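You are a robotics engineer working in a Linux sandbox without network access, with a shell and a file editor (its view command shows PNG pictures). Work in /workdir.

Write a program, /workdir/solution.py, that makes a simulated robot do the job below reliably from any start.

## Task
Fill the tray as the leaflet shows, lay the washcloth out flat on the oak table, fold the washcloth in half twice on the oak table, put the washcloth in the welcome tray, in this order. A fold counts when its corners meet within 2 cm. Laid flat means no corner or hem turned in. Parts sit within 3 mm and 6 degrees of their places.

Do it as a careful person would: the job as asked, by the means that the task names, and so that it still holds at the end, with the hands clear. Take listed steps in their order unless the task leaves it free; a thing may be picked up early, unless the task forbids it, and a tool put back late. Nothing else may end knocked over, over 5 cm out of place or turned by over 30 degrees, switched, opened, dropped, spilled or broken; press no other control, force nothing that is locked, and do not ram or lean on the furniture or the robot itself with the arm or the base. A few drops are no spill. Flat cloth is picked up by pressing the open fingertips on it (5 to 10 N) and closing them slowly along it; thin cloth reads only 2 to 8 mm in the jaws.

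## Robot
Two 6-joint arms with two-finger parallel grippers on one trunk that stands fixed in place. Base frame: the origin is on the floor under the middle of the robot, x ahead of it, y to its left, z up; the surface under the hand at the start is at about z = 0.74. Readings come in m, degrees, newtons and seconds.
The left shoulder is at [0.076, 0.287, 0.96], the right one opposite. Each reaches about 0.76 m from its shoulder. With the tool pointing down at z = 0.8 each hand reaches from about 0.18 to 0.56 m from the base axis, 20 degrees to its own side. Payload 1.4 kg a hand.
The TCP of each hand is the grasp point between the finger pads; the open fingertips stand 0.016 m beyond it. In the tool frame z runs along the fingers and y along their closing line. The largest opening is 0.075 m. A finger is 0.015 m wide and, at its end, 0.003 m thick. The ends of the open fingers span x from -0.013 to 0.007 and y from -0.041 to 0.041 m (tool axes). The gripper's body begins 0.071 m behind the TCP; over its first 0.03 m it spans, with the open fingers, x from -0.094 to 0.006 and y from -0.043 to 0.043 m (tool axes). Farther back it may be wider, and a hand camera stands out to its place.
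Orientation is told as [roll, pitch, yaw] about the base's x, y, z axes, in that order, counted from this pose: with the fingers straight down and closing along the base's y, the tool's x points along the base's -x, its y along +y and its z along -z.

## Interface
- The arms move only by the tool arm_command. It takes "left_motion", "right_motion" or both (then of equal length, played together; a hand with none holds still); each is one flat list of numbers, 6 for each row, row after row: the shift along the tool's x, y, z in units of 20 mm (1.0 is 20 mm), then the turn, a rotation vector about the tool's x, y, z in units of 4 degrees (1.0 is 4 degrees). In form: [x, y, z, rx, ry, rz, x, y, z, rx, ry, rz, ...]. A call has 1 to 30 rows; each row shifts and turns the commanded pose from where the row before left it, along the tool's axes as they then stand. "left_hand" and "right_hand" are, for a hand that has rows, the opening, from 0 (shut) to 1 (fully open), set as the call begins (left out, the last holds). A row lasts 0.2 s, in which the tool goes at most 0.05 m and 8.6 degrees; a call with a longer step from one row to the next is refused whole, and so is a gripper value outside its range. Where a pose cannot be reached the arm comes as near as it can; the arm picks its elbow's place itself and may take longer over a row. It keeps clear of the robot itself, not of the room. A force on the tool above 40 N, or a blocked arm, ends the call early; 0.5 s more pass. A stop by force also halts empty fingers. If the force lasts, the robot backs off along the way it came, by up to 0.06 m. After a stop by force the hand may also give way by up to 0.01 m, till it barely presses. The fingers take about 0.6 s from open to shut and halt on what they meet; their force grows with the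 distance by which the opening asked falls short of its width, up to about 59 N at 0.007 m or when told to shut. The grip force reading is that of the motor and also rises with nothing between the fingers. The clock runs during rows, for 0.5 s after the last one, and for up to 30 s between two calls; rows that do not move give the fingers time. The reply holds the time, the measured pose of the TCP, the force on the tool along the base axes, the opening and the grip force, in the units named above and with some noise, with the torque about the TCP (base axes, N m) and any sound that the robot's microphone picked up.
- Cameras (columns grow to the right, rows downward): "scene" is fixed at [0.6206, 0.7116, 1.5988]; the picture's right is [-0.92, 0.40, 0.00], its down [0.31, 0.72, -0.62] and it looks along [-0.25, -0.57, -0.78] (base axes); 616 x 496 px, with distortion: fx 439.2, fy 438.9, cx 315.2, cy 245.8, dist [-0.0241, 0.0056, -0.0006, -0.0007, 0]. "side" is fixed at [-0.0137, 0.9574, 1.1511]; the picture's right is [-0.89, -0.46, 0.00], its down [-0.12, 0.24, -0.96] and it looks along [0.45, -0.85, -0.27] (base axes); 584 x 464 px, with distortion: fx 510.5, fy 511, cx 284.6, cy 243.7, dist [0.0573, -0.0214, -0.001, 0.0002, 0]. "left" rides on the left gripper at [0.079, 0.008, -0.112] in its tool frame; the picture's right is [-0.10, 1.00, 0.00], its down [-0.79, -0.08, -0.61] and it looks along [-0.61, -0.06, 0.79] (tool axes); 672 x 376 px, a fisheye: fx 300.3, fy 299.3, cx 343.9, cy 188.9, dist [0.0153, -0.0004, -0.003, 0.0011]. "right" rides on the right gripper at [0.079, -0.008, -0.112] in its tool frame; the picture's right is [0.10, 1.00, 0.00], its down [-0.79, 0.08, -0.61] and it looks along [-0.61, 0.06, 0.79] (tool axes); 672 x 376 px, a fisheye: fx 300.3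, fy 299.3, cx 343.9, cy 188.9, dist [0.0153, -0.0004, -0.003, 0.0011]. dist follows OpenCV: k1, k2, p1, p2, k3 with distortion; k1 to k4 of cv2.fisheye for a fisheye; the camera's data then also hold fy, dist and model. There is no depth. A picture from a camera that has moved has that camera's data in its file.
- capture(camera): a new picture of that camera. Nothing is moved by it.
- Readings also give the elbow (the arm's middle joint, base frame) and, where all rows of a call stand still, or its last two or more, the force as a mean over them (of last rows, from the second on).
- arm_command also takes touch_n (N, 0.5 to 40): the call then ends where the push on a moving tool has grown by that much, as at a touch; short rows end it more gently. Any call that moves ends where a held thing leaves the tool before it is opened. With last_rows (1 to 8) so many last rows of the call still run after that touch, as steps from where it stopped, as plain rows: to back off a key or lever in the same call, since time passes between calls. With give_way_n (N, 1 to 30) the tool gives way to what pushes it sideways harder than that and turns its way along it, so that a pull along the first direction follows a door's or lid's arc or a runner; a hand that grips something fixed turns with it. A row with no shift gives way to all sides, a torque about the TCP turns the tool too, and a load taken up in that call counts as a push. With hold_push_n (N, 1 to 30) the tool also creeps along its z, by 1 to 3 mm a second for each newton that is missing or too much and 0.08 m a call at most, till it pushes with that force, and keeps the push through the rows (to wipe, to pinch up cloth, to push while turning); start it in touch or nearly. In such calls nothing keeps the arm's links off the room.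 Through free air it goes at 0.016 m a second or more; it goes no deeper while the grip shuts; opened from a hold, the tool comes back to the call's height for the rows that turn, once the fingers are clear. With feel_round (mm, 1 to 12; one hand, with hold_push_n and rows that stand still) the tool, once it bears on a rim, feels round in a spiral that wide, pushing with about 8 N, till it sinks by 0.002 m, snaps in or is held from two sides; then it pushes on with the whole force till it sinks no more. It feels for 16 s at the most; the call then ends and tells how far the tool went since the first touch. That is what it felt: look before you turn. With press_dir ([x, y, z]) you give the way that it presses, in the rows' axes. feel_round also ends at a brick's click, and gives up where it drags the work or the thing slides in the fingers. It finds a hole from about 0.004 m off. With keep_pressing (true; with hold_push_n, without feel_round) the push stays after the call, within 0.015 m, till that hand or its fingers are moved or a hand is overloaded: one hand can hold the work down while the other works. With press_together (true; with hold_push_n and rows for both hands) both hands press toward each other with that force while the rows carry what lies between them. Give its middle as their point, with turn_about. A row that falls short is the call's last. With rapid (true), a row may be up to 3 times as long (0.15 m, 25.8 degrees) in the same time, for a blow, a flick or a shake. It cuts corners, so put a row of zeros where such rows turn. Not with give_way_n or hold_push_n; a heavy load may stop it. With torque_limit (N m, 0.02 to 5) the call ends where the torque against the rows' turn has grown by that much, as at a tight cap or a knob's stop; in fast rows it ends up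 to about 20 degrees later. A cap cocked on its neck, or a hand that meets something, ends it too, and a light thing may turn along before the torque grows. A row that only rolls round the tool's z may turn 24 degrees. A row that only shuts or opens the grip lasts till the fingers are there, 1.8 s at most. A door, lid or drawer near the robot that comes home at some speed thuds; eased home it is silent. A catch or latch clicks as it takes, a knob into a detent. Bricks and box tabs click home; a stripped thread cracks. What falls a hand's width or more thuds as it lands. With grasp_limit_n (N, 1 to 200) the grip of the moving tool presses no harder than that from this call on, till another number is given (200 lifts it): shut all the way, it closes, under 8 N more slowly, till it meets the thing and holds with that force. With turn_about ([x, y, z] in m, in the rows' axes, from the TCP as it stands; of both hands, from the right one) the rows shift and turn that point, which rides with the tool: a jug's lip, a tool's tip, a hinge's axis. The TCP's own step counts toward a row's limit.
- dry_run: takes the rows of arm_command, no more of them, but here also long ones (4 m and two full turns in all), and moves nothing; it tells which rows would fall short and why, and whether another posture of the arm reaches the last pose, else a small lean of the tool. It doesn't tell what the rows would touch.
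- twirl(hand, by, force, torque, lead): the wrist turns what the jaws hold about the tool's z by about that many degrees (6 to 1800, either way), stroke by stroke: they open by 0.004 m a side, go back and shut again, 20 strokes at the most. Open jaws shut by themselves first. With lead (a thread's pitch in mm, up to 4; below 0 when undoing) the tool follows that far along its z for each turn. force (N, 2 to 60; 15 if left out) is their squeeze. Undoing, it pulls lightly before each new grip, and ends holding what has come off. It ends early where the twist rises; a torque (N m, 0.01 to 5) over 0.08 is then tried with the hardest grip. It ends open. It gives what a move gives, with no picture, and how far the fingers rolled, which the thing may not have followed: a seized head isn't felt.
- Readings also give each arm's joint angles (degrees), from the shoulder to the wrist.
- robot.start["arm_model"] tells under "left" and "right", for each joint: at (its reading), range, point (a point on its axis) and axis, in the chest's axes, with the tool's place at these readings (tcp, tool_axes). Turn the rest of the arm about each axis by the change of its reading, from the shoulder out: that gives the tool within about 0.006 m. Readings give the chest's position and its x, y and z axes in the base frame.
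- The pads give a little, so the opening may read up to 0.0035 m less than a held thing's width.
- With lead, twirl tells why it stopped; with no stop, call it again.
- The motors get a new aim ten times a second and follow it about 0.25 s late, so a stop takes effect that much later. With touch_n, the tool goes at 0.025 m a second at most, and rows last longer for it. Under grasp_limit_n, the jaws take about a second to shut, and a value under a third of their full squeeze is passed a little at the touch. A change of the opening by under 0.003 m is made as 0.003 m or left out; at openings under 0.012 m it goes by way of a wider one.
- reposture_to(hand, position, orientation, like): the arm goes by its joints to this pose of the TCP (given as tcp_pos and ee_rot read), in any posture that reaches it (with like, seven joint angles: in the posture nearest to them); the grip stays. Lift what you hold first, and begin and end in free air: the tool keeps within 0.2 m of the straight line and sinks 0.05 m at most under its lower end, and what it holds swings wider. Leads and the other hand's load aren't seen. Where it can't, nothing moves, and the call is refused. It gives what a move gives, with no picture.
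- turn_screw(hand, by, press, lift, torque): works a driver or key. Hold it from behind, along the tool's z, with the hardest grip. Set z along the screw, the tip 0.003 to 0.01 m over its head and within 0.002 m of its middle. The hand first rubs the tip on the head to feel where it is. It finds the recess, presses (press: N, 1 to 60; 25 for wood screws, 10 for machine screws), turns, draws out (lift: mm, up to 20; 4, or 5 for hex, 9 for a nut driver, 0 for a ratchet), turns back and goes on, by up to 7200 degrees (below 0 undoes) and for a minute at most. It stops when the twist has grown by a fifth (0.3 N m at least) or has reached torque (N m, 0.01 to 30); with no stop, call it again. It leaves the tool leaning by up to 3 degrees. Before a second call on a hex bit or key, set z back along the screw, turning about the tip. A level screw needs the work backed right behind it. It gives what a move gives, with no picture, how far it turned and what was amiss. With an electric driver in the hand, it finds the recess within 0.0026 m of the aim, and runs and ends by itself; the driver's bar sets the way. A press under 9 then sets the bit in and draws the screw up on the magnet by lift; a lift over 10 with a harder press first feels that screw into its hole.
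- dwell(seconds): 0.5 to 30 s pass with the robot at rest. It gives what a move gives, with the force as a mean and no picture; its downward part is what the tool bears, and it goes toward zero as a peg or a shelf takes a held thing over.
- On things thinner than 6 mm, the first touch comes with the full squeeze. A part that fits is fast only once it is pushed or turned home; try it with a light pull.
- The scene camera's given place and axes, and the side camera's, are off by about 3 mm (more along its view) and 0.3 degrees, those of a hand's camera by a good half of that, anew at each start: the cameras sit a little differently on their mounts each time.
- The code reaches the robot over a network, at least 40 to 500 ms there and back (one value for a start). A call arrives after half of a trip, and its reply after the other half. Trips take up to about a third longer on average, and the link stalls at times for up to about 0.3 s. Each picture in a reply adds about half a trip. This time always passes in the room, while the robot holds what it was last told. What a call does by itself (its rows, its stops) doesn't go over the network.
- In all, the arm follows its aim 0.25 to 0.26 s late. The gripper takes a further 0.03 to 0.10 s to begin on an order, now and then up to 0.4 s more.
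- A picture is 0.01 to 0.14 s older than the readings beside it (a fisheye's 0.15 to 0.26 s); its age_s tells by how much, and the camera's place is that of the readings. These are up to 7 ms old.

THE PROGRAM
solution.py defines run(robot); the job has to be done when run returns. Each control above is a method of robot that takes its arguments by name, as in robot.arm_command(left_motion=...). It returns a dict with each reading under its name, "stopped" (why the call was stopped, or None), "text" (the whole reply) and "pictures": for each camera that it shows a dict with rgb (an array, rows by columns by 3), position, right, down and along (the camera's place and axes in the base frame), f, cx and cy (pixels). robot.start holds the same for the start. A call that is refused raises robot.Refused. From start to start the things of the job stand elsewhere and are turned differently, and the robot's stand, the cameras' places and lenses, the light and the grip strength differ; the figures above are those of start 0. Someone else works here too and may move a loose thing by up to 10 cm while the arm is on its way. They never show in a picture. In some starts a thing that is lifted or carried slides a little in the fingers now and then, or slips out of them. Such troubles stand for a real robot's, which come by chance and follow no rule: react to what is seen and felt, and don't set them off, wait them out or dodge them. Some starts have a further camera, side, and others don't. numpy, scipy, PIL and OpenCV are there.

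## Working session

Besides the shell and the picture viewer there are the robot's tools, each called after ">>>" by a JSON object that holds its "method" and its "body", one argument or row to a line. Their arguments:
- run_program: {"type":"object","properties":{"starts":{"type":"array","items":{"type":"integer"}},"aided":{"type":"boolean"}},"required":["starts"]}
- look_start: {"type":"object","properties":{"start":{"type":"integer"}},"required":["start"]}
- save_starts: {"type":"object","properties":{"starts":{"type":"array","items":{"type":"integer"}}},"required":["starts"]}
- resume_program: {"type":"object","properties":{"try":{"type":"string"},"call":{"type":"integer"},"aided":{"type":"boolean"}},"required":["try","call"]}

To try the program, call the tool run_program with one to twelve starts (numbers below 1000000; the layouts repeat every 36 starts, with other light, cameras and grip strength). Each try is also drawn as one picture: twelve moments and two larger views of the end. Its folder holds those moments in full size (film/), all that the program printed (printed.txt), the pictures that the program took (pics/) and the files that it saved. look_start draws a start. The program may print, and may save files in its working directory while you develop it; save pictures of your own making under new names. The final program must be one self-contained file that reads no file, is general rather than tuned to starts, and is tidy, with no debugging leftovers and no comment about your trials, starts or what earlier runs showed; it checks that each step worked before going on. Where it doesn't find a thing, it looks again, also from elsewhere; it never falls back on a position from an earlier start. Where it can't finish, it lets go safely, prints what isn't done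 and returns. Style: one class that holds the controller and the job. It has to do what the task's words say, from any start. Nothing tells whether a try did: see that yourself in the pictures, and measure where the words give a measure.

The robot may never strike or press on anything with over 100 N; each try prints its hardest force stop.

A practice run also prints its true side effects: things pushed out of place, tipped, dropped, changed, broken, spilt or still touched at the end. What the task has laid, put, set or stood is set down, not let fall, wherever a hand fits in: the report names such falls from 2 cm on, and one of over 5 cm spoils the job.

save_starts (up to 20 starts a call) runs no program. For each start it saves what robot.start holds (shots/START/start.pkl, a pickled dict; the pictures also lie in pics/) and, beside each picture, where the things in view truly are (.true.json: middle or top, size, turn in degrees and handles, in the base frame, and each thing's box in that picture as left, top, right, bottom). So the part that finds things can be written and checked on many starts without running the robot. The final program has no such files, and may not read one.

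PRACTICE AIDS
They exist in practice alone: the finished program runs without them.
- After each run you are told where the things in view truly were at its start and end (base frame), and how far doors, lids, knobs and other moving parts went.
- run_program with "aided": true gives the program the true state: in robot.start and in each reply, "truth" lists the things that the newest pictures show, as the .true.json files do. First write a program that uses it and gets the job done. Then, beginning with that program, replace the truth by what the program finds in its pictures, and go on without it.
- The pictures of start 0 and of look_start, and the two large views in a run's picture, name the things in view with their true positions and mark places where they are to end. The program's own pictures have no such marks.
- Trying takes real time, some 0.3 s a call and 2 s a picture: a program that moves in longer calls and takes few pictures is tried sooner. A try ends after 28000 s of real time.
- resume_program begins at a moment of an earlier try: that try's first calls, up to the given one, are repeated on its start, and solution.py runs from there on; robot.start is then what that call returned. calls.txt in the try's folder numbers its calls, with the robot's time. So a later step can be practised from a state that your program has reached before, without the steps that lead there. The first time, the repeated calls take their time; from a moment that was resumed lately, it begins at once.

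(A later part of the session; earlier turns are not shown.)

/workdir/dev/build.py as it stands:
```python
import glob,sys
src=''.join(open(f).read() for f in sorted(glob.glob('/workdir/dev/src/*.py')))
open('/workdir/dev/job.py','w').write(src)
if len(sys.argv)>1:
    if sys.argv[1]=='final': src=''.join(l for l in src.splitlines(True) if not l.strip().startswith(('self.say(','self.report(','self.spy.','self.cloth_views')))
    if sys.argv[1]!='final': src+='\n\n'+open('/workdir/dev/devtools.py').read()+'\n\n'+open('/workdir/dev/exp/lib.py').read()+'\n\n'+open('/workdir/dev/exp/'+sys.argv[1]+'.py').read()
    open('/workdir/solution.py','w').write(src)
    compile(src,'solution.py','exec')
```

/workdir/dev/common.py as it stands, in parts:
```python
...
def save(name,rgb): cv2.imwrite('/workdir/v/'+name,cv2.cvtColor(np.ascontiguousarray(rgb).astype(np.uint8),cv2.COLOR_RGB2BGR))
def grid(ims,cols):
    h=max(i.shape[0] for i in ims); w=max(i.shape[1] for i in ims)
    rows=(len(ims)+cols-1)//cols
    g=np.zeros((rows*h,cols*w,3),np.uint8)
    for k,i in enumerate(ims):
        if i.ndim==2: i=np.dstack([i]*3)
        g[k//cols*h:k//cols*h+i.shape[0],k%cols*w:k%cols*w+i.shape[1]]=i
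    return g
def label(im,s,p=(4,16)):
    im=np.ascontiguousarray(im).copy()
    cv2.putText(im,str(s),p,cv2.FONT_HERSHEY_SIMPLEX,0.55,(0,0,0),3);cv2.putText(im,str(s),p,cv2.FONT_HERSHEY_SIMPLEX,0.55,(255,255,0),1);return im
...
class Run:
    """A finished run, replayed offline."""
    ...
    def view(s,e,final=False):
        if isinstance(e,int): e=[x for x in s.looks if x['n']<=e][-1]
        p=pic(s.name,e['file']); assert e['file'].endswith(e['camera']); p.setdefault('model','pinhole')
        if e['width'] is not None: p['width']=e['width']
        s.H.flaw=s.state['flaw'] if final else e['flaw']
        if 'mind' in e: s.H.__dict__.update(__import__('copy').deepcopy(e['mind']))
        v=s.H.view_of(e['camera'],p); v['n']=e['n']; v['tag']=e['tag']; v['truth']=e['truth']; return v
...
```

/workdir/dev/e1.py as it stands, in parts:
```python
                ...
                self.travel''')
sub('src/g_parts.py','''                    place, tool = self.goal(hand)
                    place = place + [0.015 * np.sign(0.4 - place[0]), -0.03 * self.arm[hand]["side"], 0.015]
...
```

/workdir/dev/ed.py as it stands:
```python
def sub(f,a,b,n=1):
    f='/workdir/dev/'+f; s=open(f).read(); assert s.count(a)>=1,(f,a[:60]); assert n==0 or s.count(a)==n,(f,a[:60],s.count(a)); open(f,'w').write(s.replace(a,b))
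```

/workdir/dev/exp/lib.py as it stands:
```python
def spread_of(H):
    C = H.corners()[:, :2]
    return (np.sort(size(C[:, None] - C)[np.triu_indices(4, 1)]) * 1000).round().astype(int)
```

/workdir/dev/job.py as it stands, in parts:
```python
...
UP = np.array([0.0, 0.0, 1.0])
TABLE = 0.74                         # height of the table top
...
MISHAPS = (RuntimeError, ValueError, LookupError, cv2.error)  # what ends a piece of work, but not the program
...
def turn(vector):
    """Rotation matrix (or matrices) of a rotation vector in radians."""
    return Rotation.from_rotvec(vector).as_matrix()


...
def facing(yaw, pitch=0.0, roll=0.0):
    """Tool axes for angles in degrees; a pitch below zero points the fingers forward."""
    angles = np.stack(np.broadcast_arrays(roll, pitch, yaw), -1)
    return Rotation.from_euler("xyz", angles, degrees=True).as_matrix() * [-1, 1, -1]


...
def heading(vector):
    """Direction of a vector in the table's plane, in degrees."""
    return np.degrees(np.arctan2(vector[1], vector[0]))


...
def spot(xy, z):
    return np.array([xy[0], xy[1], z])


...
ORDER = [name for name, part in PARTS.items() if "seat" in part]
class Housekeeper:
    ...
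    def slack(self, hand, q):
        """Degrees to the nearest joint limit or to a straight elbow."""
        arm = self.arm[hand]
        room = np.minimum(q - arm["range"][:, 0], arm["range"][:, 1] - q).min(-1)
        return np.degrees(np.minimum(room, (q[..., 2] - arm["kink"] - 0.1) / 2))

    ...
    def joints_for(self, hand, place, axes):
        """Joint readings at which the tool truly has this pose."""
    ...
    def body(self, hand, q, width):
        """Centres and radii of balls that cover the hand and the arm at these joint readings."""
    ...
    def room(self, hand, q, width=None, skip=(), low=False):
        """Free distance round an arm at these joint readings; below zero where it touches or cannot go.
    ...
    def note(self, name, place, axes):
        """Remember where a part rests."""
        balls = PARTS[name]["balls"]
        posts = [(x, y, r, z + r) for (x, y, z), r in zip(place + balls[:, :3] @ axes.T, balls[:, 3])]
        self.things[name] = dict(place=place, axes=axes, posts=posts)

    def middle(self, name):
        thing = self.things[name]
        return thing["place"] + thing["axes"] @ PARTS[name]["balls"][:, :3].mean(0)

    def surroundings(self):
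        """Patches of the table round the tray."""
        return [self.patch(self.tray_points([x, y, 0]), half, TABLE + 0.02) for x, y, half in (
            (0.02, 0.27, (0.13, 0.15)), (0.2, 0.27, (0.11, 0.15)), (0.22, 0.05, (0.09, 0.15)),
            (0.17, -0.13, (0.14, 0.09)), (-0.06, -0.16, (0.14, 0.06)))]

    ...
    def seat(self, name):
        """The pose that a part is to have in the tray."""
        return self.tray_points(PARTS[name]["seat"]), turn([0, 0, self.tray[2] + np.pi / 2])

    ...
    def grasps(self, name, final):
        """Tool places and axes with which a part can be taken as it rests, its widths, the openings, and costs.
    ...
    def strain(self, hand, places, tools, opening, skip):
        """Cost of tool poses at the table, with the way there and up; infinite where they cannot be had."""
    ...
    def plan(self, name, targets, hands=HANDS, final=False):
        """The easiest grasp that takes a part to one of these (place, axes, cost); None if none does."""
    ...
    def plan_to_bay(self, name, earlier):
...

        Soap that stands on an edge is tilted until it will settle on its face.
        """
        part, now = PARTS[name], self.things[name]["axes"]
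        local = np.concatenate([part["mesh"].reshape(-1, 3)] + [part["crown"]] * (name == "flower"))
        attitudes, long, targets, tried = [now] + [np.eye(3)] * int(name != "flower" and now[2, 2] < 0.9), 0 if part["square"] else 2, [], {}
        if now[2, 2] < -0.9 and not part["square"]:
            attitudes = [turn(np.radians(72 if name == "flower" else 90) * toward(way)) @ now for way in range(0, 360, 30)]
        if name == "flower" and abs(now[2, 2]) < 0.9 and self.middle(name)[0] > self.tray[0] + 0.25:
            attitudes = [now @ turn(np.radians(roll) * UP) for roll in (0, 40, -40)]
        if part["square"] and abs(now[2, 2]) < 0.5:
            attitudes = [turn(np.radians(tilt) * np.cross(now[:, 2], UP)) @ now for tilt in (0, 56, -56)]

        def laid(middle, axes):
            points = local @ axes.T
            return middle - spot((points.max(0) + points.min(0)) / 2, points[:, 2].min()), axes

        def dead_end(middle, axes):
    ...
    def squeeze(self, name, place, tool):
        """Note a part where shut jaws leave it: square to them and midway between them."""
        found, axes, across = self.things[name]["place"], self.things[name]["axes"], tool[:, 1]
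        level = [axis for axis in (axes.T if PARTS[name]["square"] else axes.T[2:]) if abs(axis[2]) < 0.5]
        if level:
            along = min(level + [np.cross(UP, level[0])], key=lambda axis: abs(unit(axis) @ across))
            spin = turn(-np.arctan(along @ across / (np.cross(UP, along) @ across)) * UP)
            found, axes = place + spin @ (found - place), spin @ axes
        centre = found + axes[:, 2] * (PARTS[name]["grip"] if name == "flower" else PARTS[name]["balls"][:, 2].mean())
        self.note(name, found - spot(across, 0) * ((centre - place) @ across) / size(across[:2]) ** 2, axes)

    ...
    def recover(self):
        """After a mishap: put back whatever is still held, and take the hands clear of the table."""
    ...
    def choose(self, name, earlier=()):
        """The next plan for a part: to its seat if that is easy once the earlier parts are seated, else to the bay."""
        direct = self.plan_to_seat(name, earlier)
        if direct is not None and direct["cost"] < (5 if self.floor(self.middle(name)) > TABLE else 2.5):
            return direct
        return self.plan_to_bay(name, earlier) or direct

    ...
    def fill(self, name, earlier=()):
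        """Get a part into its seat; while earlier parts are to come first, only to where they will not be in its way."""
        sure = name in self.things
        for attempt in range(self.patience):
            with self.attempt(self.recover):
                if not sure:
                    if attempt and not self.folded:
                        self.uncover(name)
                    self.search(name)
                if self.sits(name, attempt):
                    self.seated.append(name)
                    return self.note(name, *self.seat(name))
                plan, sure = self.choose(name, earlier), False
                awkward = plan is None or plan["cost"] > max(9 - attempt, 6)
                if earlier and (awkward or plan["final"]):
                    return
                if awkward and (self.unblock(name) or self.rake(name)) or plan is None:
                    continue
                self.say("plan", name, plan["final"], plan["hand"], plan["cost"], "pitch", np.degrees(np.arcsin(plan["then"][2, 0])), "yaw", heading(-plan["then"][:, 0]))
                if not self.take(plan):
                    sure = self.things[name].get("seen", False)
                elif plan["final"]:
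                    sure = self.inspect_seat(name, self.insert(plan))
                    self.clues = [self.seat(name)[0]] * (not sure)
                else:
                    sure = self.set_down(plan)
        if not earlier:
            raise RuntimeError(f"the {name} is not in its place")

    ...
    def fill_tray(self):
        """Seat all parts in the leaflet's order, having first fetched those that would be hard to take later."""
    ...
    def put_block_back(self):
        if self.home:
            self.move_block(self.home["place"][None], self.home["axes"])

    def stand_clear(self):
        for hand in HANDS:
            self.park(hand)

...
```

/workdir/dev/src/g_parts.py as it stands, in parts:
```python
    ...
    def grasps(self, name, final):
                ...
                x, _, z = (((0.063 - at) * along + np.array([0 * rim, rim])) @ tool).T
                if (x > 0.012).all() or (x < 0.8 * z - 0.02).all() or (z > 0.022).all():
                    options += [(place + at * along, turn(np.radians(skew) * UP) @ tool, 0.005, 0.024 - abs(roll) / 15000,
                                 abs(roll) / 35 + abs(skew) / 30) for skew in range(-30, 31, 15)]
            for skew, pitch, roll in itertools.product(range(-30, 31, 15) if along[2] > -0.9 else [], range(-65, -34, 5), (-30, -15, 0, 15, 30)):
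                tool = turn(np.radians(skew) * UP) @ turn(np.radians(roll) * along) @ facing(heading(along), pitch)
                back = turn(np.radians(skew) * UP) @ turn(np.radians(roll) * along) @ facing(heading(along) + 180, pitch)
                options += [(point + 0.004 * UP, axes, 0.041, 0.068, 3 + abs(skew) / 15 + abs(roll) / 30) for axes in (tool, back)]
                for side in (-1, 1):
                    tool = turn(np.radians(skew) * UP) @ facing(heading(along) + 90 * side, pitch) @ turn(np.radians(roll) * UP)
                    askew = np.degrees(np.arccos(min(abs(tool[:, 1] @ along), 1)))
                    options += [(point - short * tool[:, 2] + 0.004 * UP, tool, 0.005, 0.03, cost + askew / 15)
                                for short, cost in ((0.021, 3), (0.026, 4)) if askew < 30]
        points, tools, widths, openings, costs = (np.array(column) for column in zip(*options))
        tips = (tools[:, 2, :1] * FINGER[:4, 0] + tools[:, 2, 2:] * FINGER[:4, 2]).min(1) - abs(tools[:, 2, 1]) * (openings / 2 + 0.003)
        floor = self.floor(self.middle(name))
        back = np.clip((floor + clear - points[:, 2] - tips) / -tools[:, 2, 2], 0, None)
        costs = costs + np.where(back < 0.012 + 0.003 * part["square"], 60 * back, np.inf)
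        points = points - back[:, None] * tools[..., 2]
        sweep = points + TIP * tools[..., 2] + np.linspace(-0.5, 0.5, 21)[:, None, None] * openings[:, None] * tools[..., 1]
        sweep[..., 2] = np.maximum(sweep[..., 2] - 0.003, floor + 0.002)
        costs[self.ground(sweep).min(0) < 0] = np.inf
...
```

```bash
cd /workdir/dev; cat > t163.py <<'E'
from common import *
import job as jb, time
from job import *
R=Run('048_start35'); H=R.H
e=[x for x in R.looks if x["n"]<=176][-1]; v=R.view(e)
H.blind=[]; del H.things['block']
f=H.things['flower']; ax=f['axes'][:,2]; head=f['place']+.064*ax
hand='left'; rng=np.random.default_rng(0); n=60000
out=heading(head-H.arm[hand]['base'])
yaw=out+rng.uniform(-30,40,n); pit=rng.uniform(-75,-45,n); rol=rng.uniform(-60,60,n)
tools=facing(yaw,pit)@turn(np.radians(rol)[:,None]*UP)
mis=np.degrees(np.arccos(abs(tools[:,:,1]@ax)))
for short,up in ((.021,.004),(.026,.004),(.021,.008),(.026,.008),(.021,.012)):
    pts=head-short*tools[:,:,2]+up*UP
    c=H.strain(hand,pts,tools,np.full(n,.03),['flower']); g=np.flatnonzero(np.isfinite(c))
    if not len(g): print(short,up,'none'); continue
    k=g[mis[g].argmin()]
    print(short,up,len(g),(mis[g]<30).sum(),'mis',mis[k].round(),'pitch',pit[k].round(),'yaw',(yaw[k]-out).round(),'roll',rol[k].round(),'cost',c[k].round(2))
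    gg=g[mis[g]<32]
    if len(gg): print('    pitch',pit[gg].min().round(),pit[gg].max().round(),'yaw',(yaw[gg]-out).min().round(),(yaw[gg]-out).max().round(),'roll',rol[gg].min().round(),rol[gg].max().round())
places,tools,widths,openings,costs=H.grasps('flower',False)
k=(openings==.03)&(widths==.005); print(k.sum(),np.isfinite(costs[k]).sum())
P,T=places[k],tools[k]
q=H.joints_for(hand,P,T); sl=H.slack(hand,q); room=H.room(hand,q,.03,['flower','arm'],True)
for j in np.argsort(-np.minimum(sl/100-.025,room))[:8]:
    print(P[j],np.degrees(np.arccos(-T[j][2,2])).round(),(heading(T[j][:,2])-out).round(),T[j][:,1],sl[j].round(1),room[j].round(4),costs[k][j].round(1))
    pts,rad=H.body(hand,q[j],.03); print('      lowest',(pts[:,2]-rad-TABLE).argmin(),(pts[:,2]-rad-TABLE).min().round(4),np.degrees(q[j]).round())
E
python3 t163.py
```

```text
0.021 0.004 5290 77 mis 22.0 pitch -61.0 yaw 9.0 roll 31.0 cost 3.52
    pitch -65.0 -58.0 yaw -8.0 16.0 roll 18.0 47.0
0.026 0.004 7445 380 mis 12.0 pitch -58.0 yaw 8.0 roll 14.0 cost 4.2
    pitch -66.0 -56.0 yaw -12.0 19.0 roll -20.0 47.0
0.021 0.008 6683 221 mis 16.0 pitch -59.0 yaw 4.0 roll 14.0 cost 4.3
    pitch -67.0 -58.0 yaw -12.0 17.0 roll -19.0 47.0
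0.026 0.008 9122 722 mis 8.0 pitch -60.0 yaw 12.0 roll 16.0 cost 4.15
    pitch -68.0 -56.0 yaw -14.0 20.0 roll -20.0 48.0
0.021 0.012 8214 493 mis 11.0 pitch -61.0 yaw 10.0 roll 17.0 cost 4.23
    pitch -68.0 -58.0 yaw -14.0 18.0 roll -19.0 47.0
344 344
[0.736 0.105 0.776] 60.0 13.0 [0.182 0.957 0.224] 2.7 -0.003 5.0
      lowest 43 -0.003 [ 19.  88.  25.  12. 104.  -3.]
[0.737 0.111 0.776] 60.0 -2.0 [ 0.178  0.958 -0.224] 8.3 -0.003 6.5
      lowest 43 -0.003 [14. 83. 36.  5. 86. 16.]
[0.737 0.111 0.776] 60.0 -2.0 [0.424 0.878 0.224] 9.1 -0.003 6.0
      lowest 43 -0.003 [ 16.  82.  38.   4.  88. -13.]
[0.736 0.105 0.776] 60.0 13.0 [-0.076  0.972 -0.224] 7.3 -0.003 6.5
      lowest 43 -0.003 [ 17.  84.  34.   7. 103.  25.]
[0.741 0.11  0.774] 60.0 -2.0 [ 0.178  0.958 -0.224] 5.3 -0.0055 5.5
      lowest 43 -0.0055 [14. 86. 30.  8. 86. 16.]
[0.741 0.11  0.774] 60.0 -2.0 [0.424 0.878 0.224] 6.5 -0.0055 5.0
      lowest 43 -0.0055 [ 16.  85.  32.   7.  88. -13.]
[0.74  0.105 0.774] 60.0 13.0 [-0.076  0.972 -0.224] 4.1 -0.0055 5.5
      lowest 43 -0.0055 [ 17.  87.  28.  10. 102.  25.]
[0.737 0.111 0.776] 60.0 -2.0 [0.311 0.95  0.   ] 8.4 -0.0056 6.0
      lowest 43 -0.0056 [15. 83. 36.  5. 87.  1.]
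```

```bash
cd /workdir/dev; python3 - <<'E'
from ed import sub
sub('src/g_parts.py','''                for side in (-1, 1):
                    tool = turn(np.radians(skew) * UP) @ facing(heading(along) + 90 * side, pitch) @ turn(np.radians(roll) * UP)
                    askew = np.degrees(np.arccos(min(abs(tool[:, 1] @ along), 1)))
                    options += [(point - short * tool[:, 2] + 0.004 * UP, tool, 0.005, 0.03, cost + askew / 15)
                                for short, cost in ((0.021, 3), (0.026, 4)) if askew < 30]
''','''            angles = np.meshgrid(heading(along) + np.arange(0, 360, 6), np.arange(-66, -35, 2), np.arange(-45, 46, 9))
            yaw, pitch, roll = (np.ravel(angle) for angle in angles)
            tools = facing(yaw, pitch) @ turn(np.radians(roll)[:, None] * UP)
            askew = np.degrees(np.arccos(np.minimum(abs(tools[..., 1] @ along), 1)))
            options += [(point - short * tool[:, 2] + over * UP, tool, 0.005, 0.03, 100 * (short + over) + off / 15)
                        for tool, off in zip(tools[askew < 30], askew[askew < 30]) for short, over in ((0.021, 0.004), (0.02, 0.01), (0.025, 0.01))]
''')
E
python3 build.py; python3 t162.py
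```

```text
site [0.415 0.064 0.74 ]
block left 168 2
    2.82 [0.699 0.088 0.763] 0.044 0.064 pitch 50.0 yaw -5.0 y [0.079 0.997 0.   ]
    3.87 [0.696 0.089 0.766] 0.044 0.064 pitch 50.0 yaw -5.0 y [0.079 0.997 0.   ]
block right 168 0
(np.float64(3.9127535563149336), 'left')
back (np.float64(3.91275355631484), 'left')
flower left 8503 35
    6.29 [0.737 0.107 0.782] 0.005 0.03 pitch 60.0 yaw -9.0 y [0.419 0.752 0.509]
    6.39 [0.74  0.107 0.774] 0.005 0.03 pitch 60.0 yaw -9.0 y [0.419 0.752 0.509]
    6.4 [0.736 0.107 0.781] 0.005 0.03 pitch 62.0 yaw -9.0 y [0.401 0.755 0.519]
    6.45 [0.741 0.107 0.779] 0.005 0.03 pitch 60.0 yaw -9.0 y [0.419 0.752 0.509]
    6.47 [0.741 0.107 0.779] 0.005 0.03 pitch 62.0 yaw -9.0 y [0.401 0.755 0.519]
flower right 8503 0
(np.float64(10.222624796912198), 'left', array([ 0.367, -0.212,  0.748]), array([-0.437,  0.862,  0.258]), array([[-0.926, -0.094,  0.366],
       [-0.097,  0.995,  0.012],
       [-0.366, -0.025, -0.93 ]])) 2.9375498294830322
0 0 0 35 6.294230201727765
0.005 0 0 14 6.692141801483911
0.01 0 0 5 7.310900116008622
0 0 10 71 6.675067102812491
0 0 -10 17 6.604315895987586
0 -0.02 0 9 6.9641573028545904
-0.01 0 25 116 6.029039284612256
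-0.01 0 -25 11 6.2538420384681865
```

```bash
cd /workdir/dev; python3 - <<'E'
from ed import sub
sub('src/g_parts.py','''            askew = np.degrees(np.arccos(np.minimum(abs(tools[..., 1] @ along), 1)))
            options += [(point - short * tool[:, 2] + over * UP, tool, 0.005, 0.03, 100 * (short + over) + off / 15)
                        for tool, off in zip(tools[askew < 30], askew[askew < 30]) for short, over in ((0.021, 0.004), (0.02, 0.01), (0.025, 0.01))]
''','''            square = tools[..., 1] @ along
            askew = 4 * np.arccos(np.minimum(abs(square), 1)) + 15 * np.maximum(tools[:, 2, 1] * np.sign(square) - along[2], 0)
            options += [(point - short * tool[:, 2] + over * UP, tool, 0.005, 0.03, 100 * (short + over) + off)
                        for tool, off in zip(tools[askew < 2.4], askew[askew < 2.4])
                        for short, over in ((0.021, 0.004), (0.02, 0.01), (0.025, 0.01))]
''')
sub('src/g_parts.py','''        if name == "flower" and abs(now[2, 2]) < 0.9 and self.middle(name)[0] > self.tray[0] + 0.25:
''','''        if abs(now[2, 2]) < 0.9 and self.far_out(name):
''')
sub('src/g_parts.py','''    def surroundings(self):
''','''    def far_out(self, name):
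        """Whether a part is the flower and lies so near the leaflet that no finger gets behind it."""
        return name == "flower" and self.middle(name)[0] > self.tray[0] + 0.25

    def surroundings(self):
''')
sub('src/g_parts.py','''                awkward = plan is None or plan["cost"] > max(9 - attempt, 6)
''','''                awkward = plan is None or plan["cost"] > max(9 - attempt, 6) and not self.far_out(name)
''')
sub('src/g_parts.py','''            spin = turn(-np.arctan(along @ across / (np.cross(UP, along) @ across)) * UP)
''','''            spin = turn(-np.arctan(along @ across / (np.cross(UP, along) @ across)) * UP)
            if name == "flower" and abs(level[0] @ across) > 0.7:
                spin = turn(np.cross(level[0], across) * np.sign(level[0] @ across))
''')
E
python3 build.py; python3 t162.py; cat > t164.py <<'E'
from common import *
import job as jb, time
from job import *
R=Run('048_start35'); H=R.H
e=[x for x in R.looks if x["n"]<=176][-1]; v=R.view(e)
H.blind=[]; H.edge=.285; H.tray=np.array([.48,-.275,0]); H.backdrop=.82
lean=turn([0,np.radians(75),0])
for seated in ([],ORDER[:4]):
  for hx,hy,yaw in ((.735,-.12,90),(.745,-.12,90),(.712,-.21,170),(.735,-.2,-90)):
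    H.things={}; H.seated=list(seated); H.note('block',np.array([.675,-.045,.74]),np.eye(3))
    for n in seated: H.note(n,*H.seat(n))
    ax=turn(np.radians(yaw)*UP)@lean
    H.note('flower',spot(np.array([hx,hy,0])-.064*ax[:,2],.743),ax)
    p=H.choose('flower',[] if seated else ORDER[:4])
    print(len(seated),hx,hy,yaw,H.far_out('flower'),p and (p['cost'].round(1),p['hand'],p['width'],p['opening'],p['final']))
E
python3 t164.py
```

```text
site [0.415 0.064 0.74 ]
block left 168 2
    2.82 [0.699 0.088 0.763] 0.044 0.064 pitch 50.0 yaw -5.0 y [0.079 0.997 0.   ]
    3.87 [0.696 0.089 0.766] 0.044 0.064 pitch 50.0 yaw -5.0 y [0.079 0.997 0.   ]
block right 168 0
(np.float64(3.9127535563149336), 'left')
back (np.float64(3.91275355631484), 'left')
flower left 7459 30
    7.68 [0.738 0.11  0.783] 0.005 0.03 pitch 58.0 yaw -15.0 y [0.406 0.875 0.262]
    7.94 [0.738 0.112 0.783] 0.005 0.03 pitch 58.0 yaw -21.0 y [0.496 0.828 0.262]
    8.04 [0.737 0.107 0.782] 0.005 0.03 pitch 60.0 yaw -9.0 y [0.304 0.914 0.268]
    8.17 [0.737 0.11  0.782] 0.005 0.03 pitch 60.0 yaw -15.0 y [0.397 0.878 0.268]
    8.21 [0.738 0.11  0.783] 0.005 0.03 pitch 58.0 yaw -15.0 y [0.338 0.932 0.133]
flower right 7459 0
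(np.float64(10.36600732228428), 'left', array([ 0.367, -0.212,  0.748]), array([-0.437,  0.862,  0.258]), array([[-0.926, -0.094,  0.366],
       [-0.097,  0.995,  0.012],
       [-0.366, -0.025, -0.93 ]])) 2.885761022567749
0 0 0 30 7.675838054421414
0.005 0 0 8 8.609895880191031
0.01 0 0 0 inf
0 0 10 101 7.25327772607832
0 0 -10 0 inf
0 -0.02 0 6 8.831771069297014
-0.01 0 25 200 5.871552050441424
-0.01 0 -25 0 inf
0 0.735 -0.12 90 True (np.float64(4.9), 'right', np.float64(0.005), np.float64(0.021), False)
0 0.745 -0.12 90 True (np.float64(4.9), 'right', np.float64(0.005), np.float64(0.021), False)
0 0.712 -0.21 170 True (np.float64(6.6), 'right', np.float64(0.041), np.float64(0.068), False)
0 0.735 -0.2 -90 True (np.float64(4.6), 'right', np.float64(0.005), np.float64(0.021), False)
4 0.735 -0.12 90 True (np.float64(5.2), 'right', np.float64(0.005), np.float64(0.03), False)
4 0.745 -0.12 90 True (np.float64(5.5), 'right', np.float64(0.005), np.float64(0.03), False)
4 0.712 -0.21 170 True (np.float64(8.3), 'right', np.float64(0.041), np.float64(0.068), False)
4 0.735 -0.2 -90 True (np.float64(4.8), 'right', np.float64(0.005), np.float64(0.021), False)
```

```bash
cd /workdir/dev; cat > exp/far.py <<'E'
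PASSIVE = True


def experiment(H):
    H.patience = 7
    try:
        H.fill_tray()
        print("filled")
    except MISHAPS as trouble:
        print("failed", trouble)
        H.recover()
    H.put_block_back()
    H.stand_clear()
E
python3 build.py far
```

```text
(no output)
```

>>> {"method": "run_program", "body": {
  "starts": [575,35,71,571],
  "aided": true
}}

```text
start 575: the program ran to its end; ended at 1036 s after 373 calls; force stops 0; side effects: tiare block was pushed out of place; picture: runs/080_start575/film.png
truly, at the start (base frame, m): monoi flask middle [0.67, -0.33, 0.779], turned -80.0 degrees; lotion flask middle [0.334, -0.397, 0.779], turned -18.0 degrees; bath salts flask middle [0.446, -0.37, 0.779], turned -168.0 degrees; guest soap middle [0.646, -0.249, 0.752], turned -56.0 degrees; bud vase middle [0.516, -0.068, 0.764], turned 166.0 degrees; tiare flower middle [0.751, 0.08, 0.751], turned -168.0 degrees; washcloth middle [0.414, 0.126, 0.757], its own corners [[0.379, 0.222, 0.743], [0.446, 0.143, 0.743], [0.53, 0.006, 0.743], [0.287, 0.107, 0.743]], 38% lying open; oak table top [0.575, 0.325, 0.74], turned -90.0 degrees; welcome tray top [0.383, -0.225, 0.746], turned -90.0 degrees; welcome tray middle [0.43, -0.225, 0.751], turned -90.0 degrees
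truly, at the end (base frame, m): monoi flask middle [0.552, -0.155, 0.785], turned -66.0 degrees; lotion flask middle [0.551, -0.201, 0.785], turned 4.0 degrees; bath salts flask middle [0.551, -0.248, 0.785], turned -162.0 degrees; guest soap middle [0.387, -0.269, 0.758], turned -85.0 degrees; bud vase middle [0.553, -0.294, 0.77], turned 136.0 degrees; tiare flower middle [0.766, 0.081, 0.751], turned 152.0 degrees; washcloth middle [0.414, 0.126, 0.757], its own corners [[0.379, 0.222, 0.743], [0.446, 0.143, 0.743], [0.53, 0.006, 0.743], [0.287, 0.107, 0.743]], 38% lying open; oak table top [0.575, 0.325, 0.74], turned -90.0 degrees; welcome tray top [0.383, -0.225, 0.746], turned -90.0 degrees; orange t-shirt middle [0.462, 0.549, 0.766], its own corners (two of the hem, then the upper outer ends) [[0.48, 0.541, 0.741], [0.446, 0.599, 0.741], [0.424, 0.636, 0.745], [0.529, 0.476, 0.741]], the middle of its top edge [0.462, 0.664, 0.741], 24% lying open; welcome tray middle [0.43, -0.225, 0.751], turned -90.0 degrees
failed the flower is not in its place
cpu 353 MB 262 t 1036.1 calls 373

start 35: the program ran to its end; ended at 2645 s after 748 calls; force stops 0; side effects: none; picture: runs/080_start35/film.png
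truly, at the start (base frame, m): monoi flask middle [0.67, -0.33, 0.779], turned -80.0 degrees; lotion flask middle [0.334, -0.397, 0.779], turned -18.0 degrees; bath salts flask middle [0.446, -0.37, 0.779], turned -168.0 degrees; guest soap middle [0.646, -0.249, 0.752], turned -56.0 degrees; bud vase middle [0.516, -0.068, 0.764], turned 166.0 degrees; tiare flower middle [0.751, 0.08, 0.751], turned -168.0 degrees; washcloth middle [0.414, 0.126, 0.757], its own corners [[0.379, 0.222, 0.743], [0.446, 0.143, 0.743], [0.53, 0.006, 0.743], [0.287, 0.107, 0.743]], 38% lying open; oak table top [0.575, 0.325, 0.74], turned -90.0 degrees; welcome tray top [0.383, -0.225, 0.746], turned -90.0 degrees; welcome tray middle [0.43, -0.225, 0.751], turned -90.0 degrees
truly, at the end (base frame, m): monoi flask middle [0.55, -0.172, 0.785], turned -59.0 degrees; lotion flask middle [0.551, -0.218, 0.785], turned -1.0 degrees; bath salts flask middle [0.553, -0.265, 0.785], turned -161.0 degrees; guest soap middle [0.388, -0.273, 0.758], turned -80.0 degrees; bud vase middle [0.555, -0.311, 0.77], turned 137.0 degrees; tiare flower middle [0.782, 0.024, 0.753], turned 116.0 degrees; washcloth middle [0.428, 0.004, 0.752], its own corners [[0.498, 0.153, 0.749], [0.465, 0.047, 0.743], [0.511, -0.134, 0.744], [0.276, -0.012, 0.743]], 47% lying open; oak table top [0.575, 0.325, 0.74], turned -90.0 degrees; welcome tray top [0.384, -0.249, 0.746], turned -88.0 degrees; orange t-shirt middle [0.462, 0.549, 0.766], its own corners (two of the hem, then the upper outer ends) [[0.48, 0.541, 0.741], [0.446, 0.599, 0.741], [0.424, 0.636, 0.745], [0.529, 0.476, 0.741]], the middle of its top edge [0.462, 0.664, 0.741], 24% lying open; welcome tray middle [0.431, -0.247, 0.751], turned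 -88.0 degrees
failed the flower is not in its place
cpu 960 MB 342 t 2644.9 calls 748

start 71: the program ran to its end; ended at 1080 s after 484 calls; force stops 0; side effects: none; picture: runs/080_start71/film.png
truly, at the start (base frame, m): monoi flask middle [0.67, -0.33, 0.779], turned -80.0 degrees; lotion flask middle [0.334, -0.397, 0.779], turned -18.0 degrees; bath salts flask middle [0.446, -0.37, 0.779], turned -168.0 degrees; guest soap middle [0.646, -0.249, 0.752], turned -56.0 degrees; bud vase middle [0.516, -0.068, 0.764], turned 166.0 degrees; tiare flower middle [0.751, 0.08, 0.751], turned -168.0 degrees; washcloth middle [0.414, 0.126, 0.757], its own corners [[0.379, 0.222, 0.743], [0.446, 0.143, 0.743], [0.53, 0.006, 0.743], [0.287, 0.107, 0.743]], 38% lying open; oak table top [0.575, 0.325, 0.74], turned -90.0 degrees; welcome tray top [0.383, -0.225, 0.746], turned -90.0 degrees; welcome tray middle [0.43, -0.225, 0.751], turned -90.0 degrees
truly, at the end (base frame, m): monoi flask middle [0.552, -0.162, 0.785], turned -61.0 degrees; lotion flask middle [0.552, -0.21, 0.785], turned -2.0 degrees; bath salts flask middle [0.553, -0.256, 0.785], turned -162.0 degrees; guest soap middle [0.387, -0.278, 0.758], turned -85.0 degrees; bud vase middle [0.553, -0.302, 0.77], turned 134.0 degrees; tiare flower middle [0.749, 0.082, 0.751], turned -173.0 degrees; washcloth middle [0.42, 0.019, 0.754], its own corners [[0.45, 0.175, 0.761], [0.455, 0.073, 0.743], [0.522, -0.103, 0.745], [0.29, 0.01, 0.743]], 40% lying open; oak table top [0.575, 0.325, 0.74], turned -90.0 degrees; welcome tray top [0.383, -0.234, 0.746], turned -90.0 degrees; orange t-shirt middle [0.462, 0.549, 0.766], its own corners (two of the hem, then the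 upper outer ends) [[0.48, 0.541, 0.741], [0.446, 0.599, 0.741], [0.424, 0.636, 0.745], [0.529, 0.476, 0.741]], the middle of its top edge [0.462, 0.664, 0.741], 24% lying open; welcome tray middle [0.43, -0.234, 0.751], turned -90.0 degrees
failed the flower is not in its place
cpu 271 MB 293 t 1079.9 calls 484

start 571: the program ran to its end; ended at 416 s after 268 calls; force stops 0; side effects: none; picture: runs/080_start571/film.png
truly, at the start (base frame, m): monoi flask middle [0.487, -0.437, 0.779], turned -145.0 degrees; lotion flask middle [0.301, -0.465, 0.779], turned -160.0 degrees; bath salts flask middle [0.586, -0.463, 0.779], turned 61.0 degrees; guest soap middle [0.69, -0.409, 0.752], turned -23.0 degrees; bud vase middle [0.549, 0.088, 0.764], turned -28.0 degrees; tiare flower middle [0.7, -0.2, 0.751], turned -88.0 degrees; washcloth middle [0.4, 0.021, 0.761], its own corners [[0.382, 0.109, 0.743], [0.427, 0.021, 0.743], [0.506, -0.079, 0.743], [0.341, 0.06, 0.753]], 25% lying open; oak table top [0.625, 0.275, 0.74], turned -90.0 degrees; welcome tray top [0.433, -0.275, 0.746], turned -90.0 degrees
truly, at the end (base frame, m): monoi flask middle [0.601, -0.205, 0.785], turned -112.0 degrees; lotion flask middle [0.602, -0.252, 0.785], turned -122.0 degrees; bath salts flask middle [0.603, -0.299, 0.785], turned 83.0 degrees; guest soap middle [0.556, -0.276, 0.764], turned 90.0 degrees; bud vase middle [0.602, -0.346, 0.77], turned -55.0 degrees; tiare flower middle [0.603, -0.345, 0.792], turned 115.0 degrees; washcloth middle [0.4, 0.021, 0.761], its own corners [[0.382, 0.109, 0.743], [0.427, 0.021, 0.743], [0.506, -0.079, 0.743], [0.341, 0.06, 0.753]], 25% lying open; oak table top [0.625, 0.275, 0.74], turned -90.0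 degrees; welcome tray top [0.433, -0.276, 0.746], turned -90.0 degrees; orange t-shirt middle [0.512, 0.499, 0.766], its own corners (two of the hem, then the upper outer ends) [[0.53, 0.491, 0.741], [0.496, 0.549, 0.741], [0.474, 0.586, 0.745], [0.579, 0.426, 0.741]], the middle of its top edge [0.512, 0.614, 0.741], 24% lying open; welcome tray middle [0.48, -0.276, 0.751], turned -90.0 degrees
filled
cpu 46 MB 253 t 416.1 calls 268
```

```bash
cd /workdir/dev; cp final_v2.py ../solution.py; for s in 575 35 71; do echo "== $s"; awk '/insert vase/{f=1} f' ../runs/080_start$s/notes.txt | cut -c1-170 | head -48; done; echo == 571; grep -n -i "flower\|TROUBLE" ../runs/080_start571/notes.txt | cut -c1-170 | head -30
```

```text
== 575
[241 t=528] insert vase 0 at [  2.1237  -0.093  -15.5743] 0.3529
[241 t=528] left 0.0006559
[252 t=547]   track block False [0. 0. 0.] err [24.4  1.1  0.4]
[252 t=547] search block
[260 t=574]   track block True [ 2.8 -7.4  0. ] err [ 0.2 -5.7 -0.2]
[260 t=574] block [  12.7713 -157.3551    0.    ] -0.8065
[260 t=574] TROUBLE the flower block is not where it should be
[267 t=587] uncover flower 0.2182
[267 t=587] search flower
[277 t=627] uncover flower 0.2211
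[277 t=627] search flower
[287 t=660] uncover flower 0.2197
[287 t=660] search flower
[309 t=763] uncover flower 0.222
[309 t=763] search flower
[318 t=792] uncover flower 0.2233
[318 t=792] search flower
[366 t=1015] uncover flower 0.2174
[366 t=1015] search flower
[372 t=1032]   track block True [3.8 5.4 0. ] err [ 4.  -0.3 -0.2]
[372 t=1032] block [ 6.6032 -1.9979  0.    ] 0.9175
== 35
[427 t=1318] insert vase 0 at [  2.7435   1.1547 -16.9047] 0.1299
[427 t=1318] left -0.0008235
[433 t=1326] plan flower True right 3.107 pitch -35.02 yaw 49.96
[436 t=1332]   track flower False [0. 0. 0.] err [-400.6 -304.8    4.8]
[436 t=1332] search flower
[494 t=1621] inspect flower 0 [ 0.2365 -0.0482  0.0002] 0.5469
[494 t=1621] TROUBLE the flower is not to be seen
[499 t=1637] uncover flower [-0.0115  0.1147  0.    ]
[505 t=1650] pinched [6.8]
[508 t=1656] search flower
[535 t=1761]   track block True [-4.4 -9.3  0. ] err [ 10.6 -11.5  -1.5]
[541 t=1771] uncover flower 0.2468
[541 t=1771] search flower
[600 t=2061] inspect flower 0.004229 [-0.3064 -0.0544  0.0001] 0.5881
[600 t=2061] TROUBLE the flower is not to be seen
[605 t=2077] uncover flower [-0.0104 -0.1162  0.    ]
[612 t=2094] pinched [8.1]
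[615 t=2101] search flower
[658 t=2283]   track block False [0. 0. 0.] err [-5.7 -9.6 -1.5]
[658 t=2283] search block
[668 t=2312] uncover flower 0.2662
[668 t=2312] search flower
[681 t=2374]   track block True [-3.8 -2.7  0. ] err [-16.9  -1.2  -0.6]
[686 t=2390] uncover flower 0.2682
[686 t=2390] search flower
[732 t=2605] plan flower False right 4.25 pitch -20 yaw 92.6
[734 t=2623]   track flower True [-16.7  -2.9   0. ] err [-420.9 -310.7    3.7]
[736 t=2626]   track flower True [2.9 0.7 0. ] err [-417.7 -310.1    3.7]
== 71
[336 t=747] insert vase 0 at [  2.3833  -0.6358 -15.9604] 0.4928
[336 t=747] left -0.001072
[342 t=753] plan flower False left 6.778 pitch -11.32 yaw 45.2
[347 t=765]   track flower False [0. 0. 0.] err [-0.6 -9.8 20.5]
[353 t=783] uncover flower 0.2567
[353 t=783] search flower
[357 t=796] plan flower False left 13.28 pitch -17.23 yaw 33.93
[359 t=805]   track flower False [0. 0. 0.] err [ 3.4 -4.4  0.3]
[361 t=807]   track flower False [0. 0. 0.] err [ 3.4 -4.4  0.3]
[377 t=832] uncover flower 0.2604
[377 t=832] search flower
[382 t=847] plan flower False left 14.8 pitch -19.06 yaw 33.52
[384 t=856]   track flower False [0. 0. 0.] err [ 8.4 -4.4 -1.7]
[386 t=858]   track flower False [0. 0. 0.] err [ 8.4 -4.4 -1.7]
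[401 t=877] uncover flower 0.2646
[401 t=877] search flower
[405 t=886] plan flower False left 15.56 pitch -19.1 yaw 43.59
[407 t=896]   track flower False [0. 0. 0.] err [ 9.5 -2.5 -1.5]
[409 t=898]   track flower False [0. 0. 0.] err [ 9.5 -2.5 -1.5]
[410 t=900] TROUBLE a straight move is beyond the left arm
[416 t=916] uncover flower 0.2677
[416 t=916] search flower
[421 t=932] plan flower False left 14.62 pitch -19.08 yaw 42.57
[423 t=943]   track flower False [0. 0. 0.] err [ 4.1 -4.8 -0.2]
[425 t=945]   track flower False [0. 0. 0.] err [ 4.1 -4.8 -0.2]
[440 t=970] uncover flower 0.2564
[440 t=970] search flower
[444 t=979] plan flower False left 13.23 pitch -19.09 yaw 38.91
[447 t=995]   track flower False [0. 0. 0.] err [-0.3 -3.3 -0.4]
[449 t=997]   track flower False [0. 0. 0.] err [-0.3 -3.3 -0.4]
[465 t=1016] uncover flower 0.251
[465 t=1016] search flower
[469 t=1023] search block
[481 t=1068]   track block True [ 5.1 -0.3  0. ] err [ 5.9 -2.8  0.2]
[481 t=1068] block [  15.0865 -150.2831    0.    ] 2.528
[481 t=1068] TROUBLE the flower block is not where it should be
[483 t=1074]   track block True [ 5.6 -3.9  0. ] err [11.5 -6.7  0.2]
[483 t=1074] block [10.6984 -4.146   0.    ] 1.571
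== 571
7:[59 t=131] plan flower False right 4.722 pitch -40 yaw -68.97
8:[61 t=137]   track flower True [-0.8  2.   0. ] err [-0.4  1.4  0.2]
9:[63 t=139]   track flower True [1.9 0.2 0. ] err [1.6 1.4 0.2]
11:[79 t=162]   track flower True [-1.7  3.9  0. ] err [1.2 6.3 0.2]
67:[203 t=323] plan flower True right 1.512 pitch -39.87 yaw 49.93
68:[206 t=328]   track flower True [-1. -5.  0.] err [0.6 1.1 0.2]
69:[208 t=330]   track flower True [ 0.5 -1.   0. ] err [1.3 0.1 0.2]
75:[224 t=353] insert flower 0 at [  1.5995   0.5517 -12.8177] 0.2951
78:[234 t=366] inspect flower 0.8702 [-0.6458 -0.5227  0.1275] 3.474
88:[267 t=412] inspect flower 0.5348 [-0.172  -0.6297  0.3458] 3.454
```

```bash
cd /workdir/dev; python3 - <<'E'
from common import *
R=Run('080_start71')
ims=[]
for e in R.looks:
    if 358<=e['n']<=470 and e['camera']=='left' and e['width'] is not None and e['width']<0.05:
        v=R.view(e); T=e['truth'] or {}
        ims.append(label(v['rgb'][20:300,180:560],f"{e['n']} w={e['width']*1000:.1f}"))
print(len(ims)); save('p71.png',grid(ims[:20],5))
last=None
for e in R.log:
    T=(e.get('truth') or {}).get('tiare flower')
    if T and 340<=e['n']<=484:
        c=tuple(T['centre'])+(T['yaw'],T.get('tilt'))
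        if c!=last: print(e['n'],c); last=c
R=Run('080_start575'); last=None
for e in R.log:
    for k,T in (e.get('truth') or {}).items():
        if 'block' in k:
            c=(k,)+tuple(T['centre'])+(T['yaw'],)
            if c!=last: print('575',e['n'],e['kind'],c); last=c
E
head -30 ../runs/080_start575/notes.txt | cut -c1-170
```

```text
18
340 (0.751, 0.08, 0.751, -168.0, 75)
389 (0.749, 0.082, 0.751, -173.0, 75)
575 4 arm_command ('flower block', 0.699, 0.09, 0.754, -94.0)
575 81 arm_command ('flower block', 0.698, 0.09, 0.754, -94.0)
575 87 arm_command ('flower block', 0.674, 0.089, 0.754, -58.0)
[37 t=82] missing ['flower']
[37 t=82] plan soap False right 2.613 pitch -30 yaw 4.098
[39 t=106]   track soap True [ 0.2 -0.6  0. ] err [ 1.5  0.4 -0.9]
[41 t=107]   track soap True [0.4 1.4 0. ] err [ 1.9  1.8 -0.9]
[50 t=118]   load 1 [ 0.6 -0.2 -0.6] [ 0.1 -0.2 -0.2] w 51.2 
[58 t=127]   track soap True [ 0.4 -0.5  0. ] err [ 0.9 -0.5  0. ]
[58 t=127] search flower
[63 t=138] plan flower False left 10.62 pitch -17.22 yaw 33.07
[65 t=146]   track flower False [0. 0. 0.] err [ 0.4 -2.7 -0.4]
[69 t=153] uncover flower 0.2214
[69 t=153] search flower
[73 t=167] plan flower False left 12.69 pitch -23.37 yaw -7.423
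[76 t=176]   track flower False [0. 0. 0.] err [ 5.9 -2.7  0. ]
[78 t=178]   track flower False [0. 0. 0.] err [ 5.9 -2.7  0. ]
[95 t=206] uncover flower 0.2019
[95 t=206] search flower
[135 t=384] plan yellow flask True right 0.1781 pitch -34.94 yaw 13.6
[138 t=406]   track yellow flask True [2.2 0.9 0. ] err [ 4.3  1.6 -0.8]
[140 t=407]   track yellow flask True [0.1 0.1 0. ] err [ 4.5  1.7 -0.8]
[149 t=418]   load 1 [-0.  -0.4 -0.5] [ 0.   0.2 -0. ] w 28.4 
[152 t=421]   load 1 [ 0.9 -0.2 -0.7] [ 0.1  0.7 -0. ] w 28.4 
[153 t=423]    miss [0.8501 0.1748 1.3154]
[154 t=425]    miss [-0.2331 -0.0905  0.3323]
[155 t=426]    true [ 0.  0. 19.  1.] -> [-1.  0.  2.  1.]
[156 t=426] insert yellow flask 0 at [ -0.9232  -0.9009 -13.6516] 0.8065
[157 t=428]    true [-1.  0.  2.  1.] -> [0. 0. 0. 1.]
[157 t=428] left 0.0007912
[163 t=433] plan pink flask True right 0.5313 pitch -25.27 yaw 1.773
[165 t=437]   track pink flask True [-1.5 -2.2  0. ] err [-0.2 -2.6  1.9]
[167 t=438]   track pink flask True [ 1.6 -0.7  0. ] err [ 1.4 -3.3  1.9]
```

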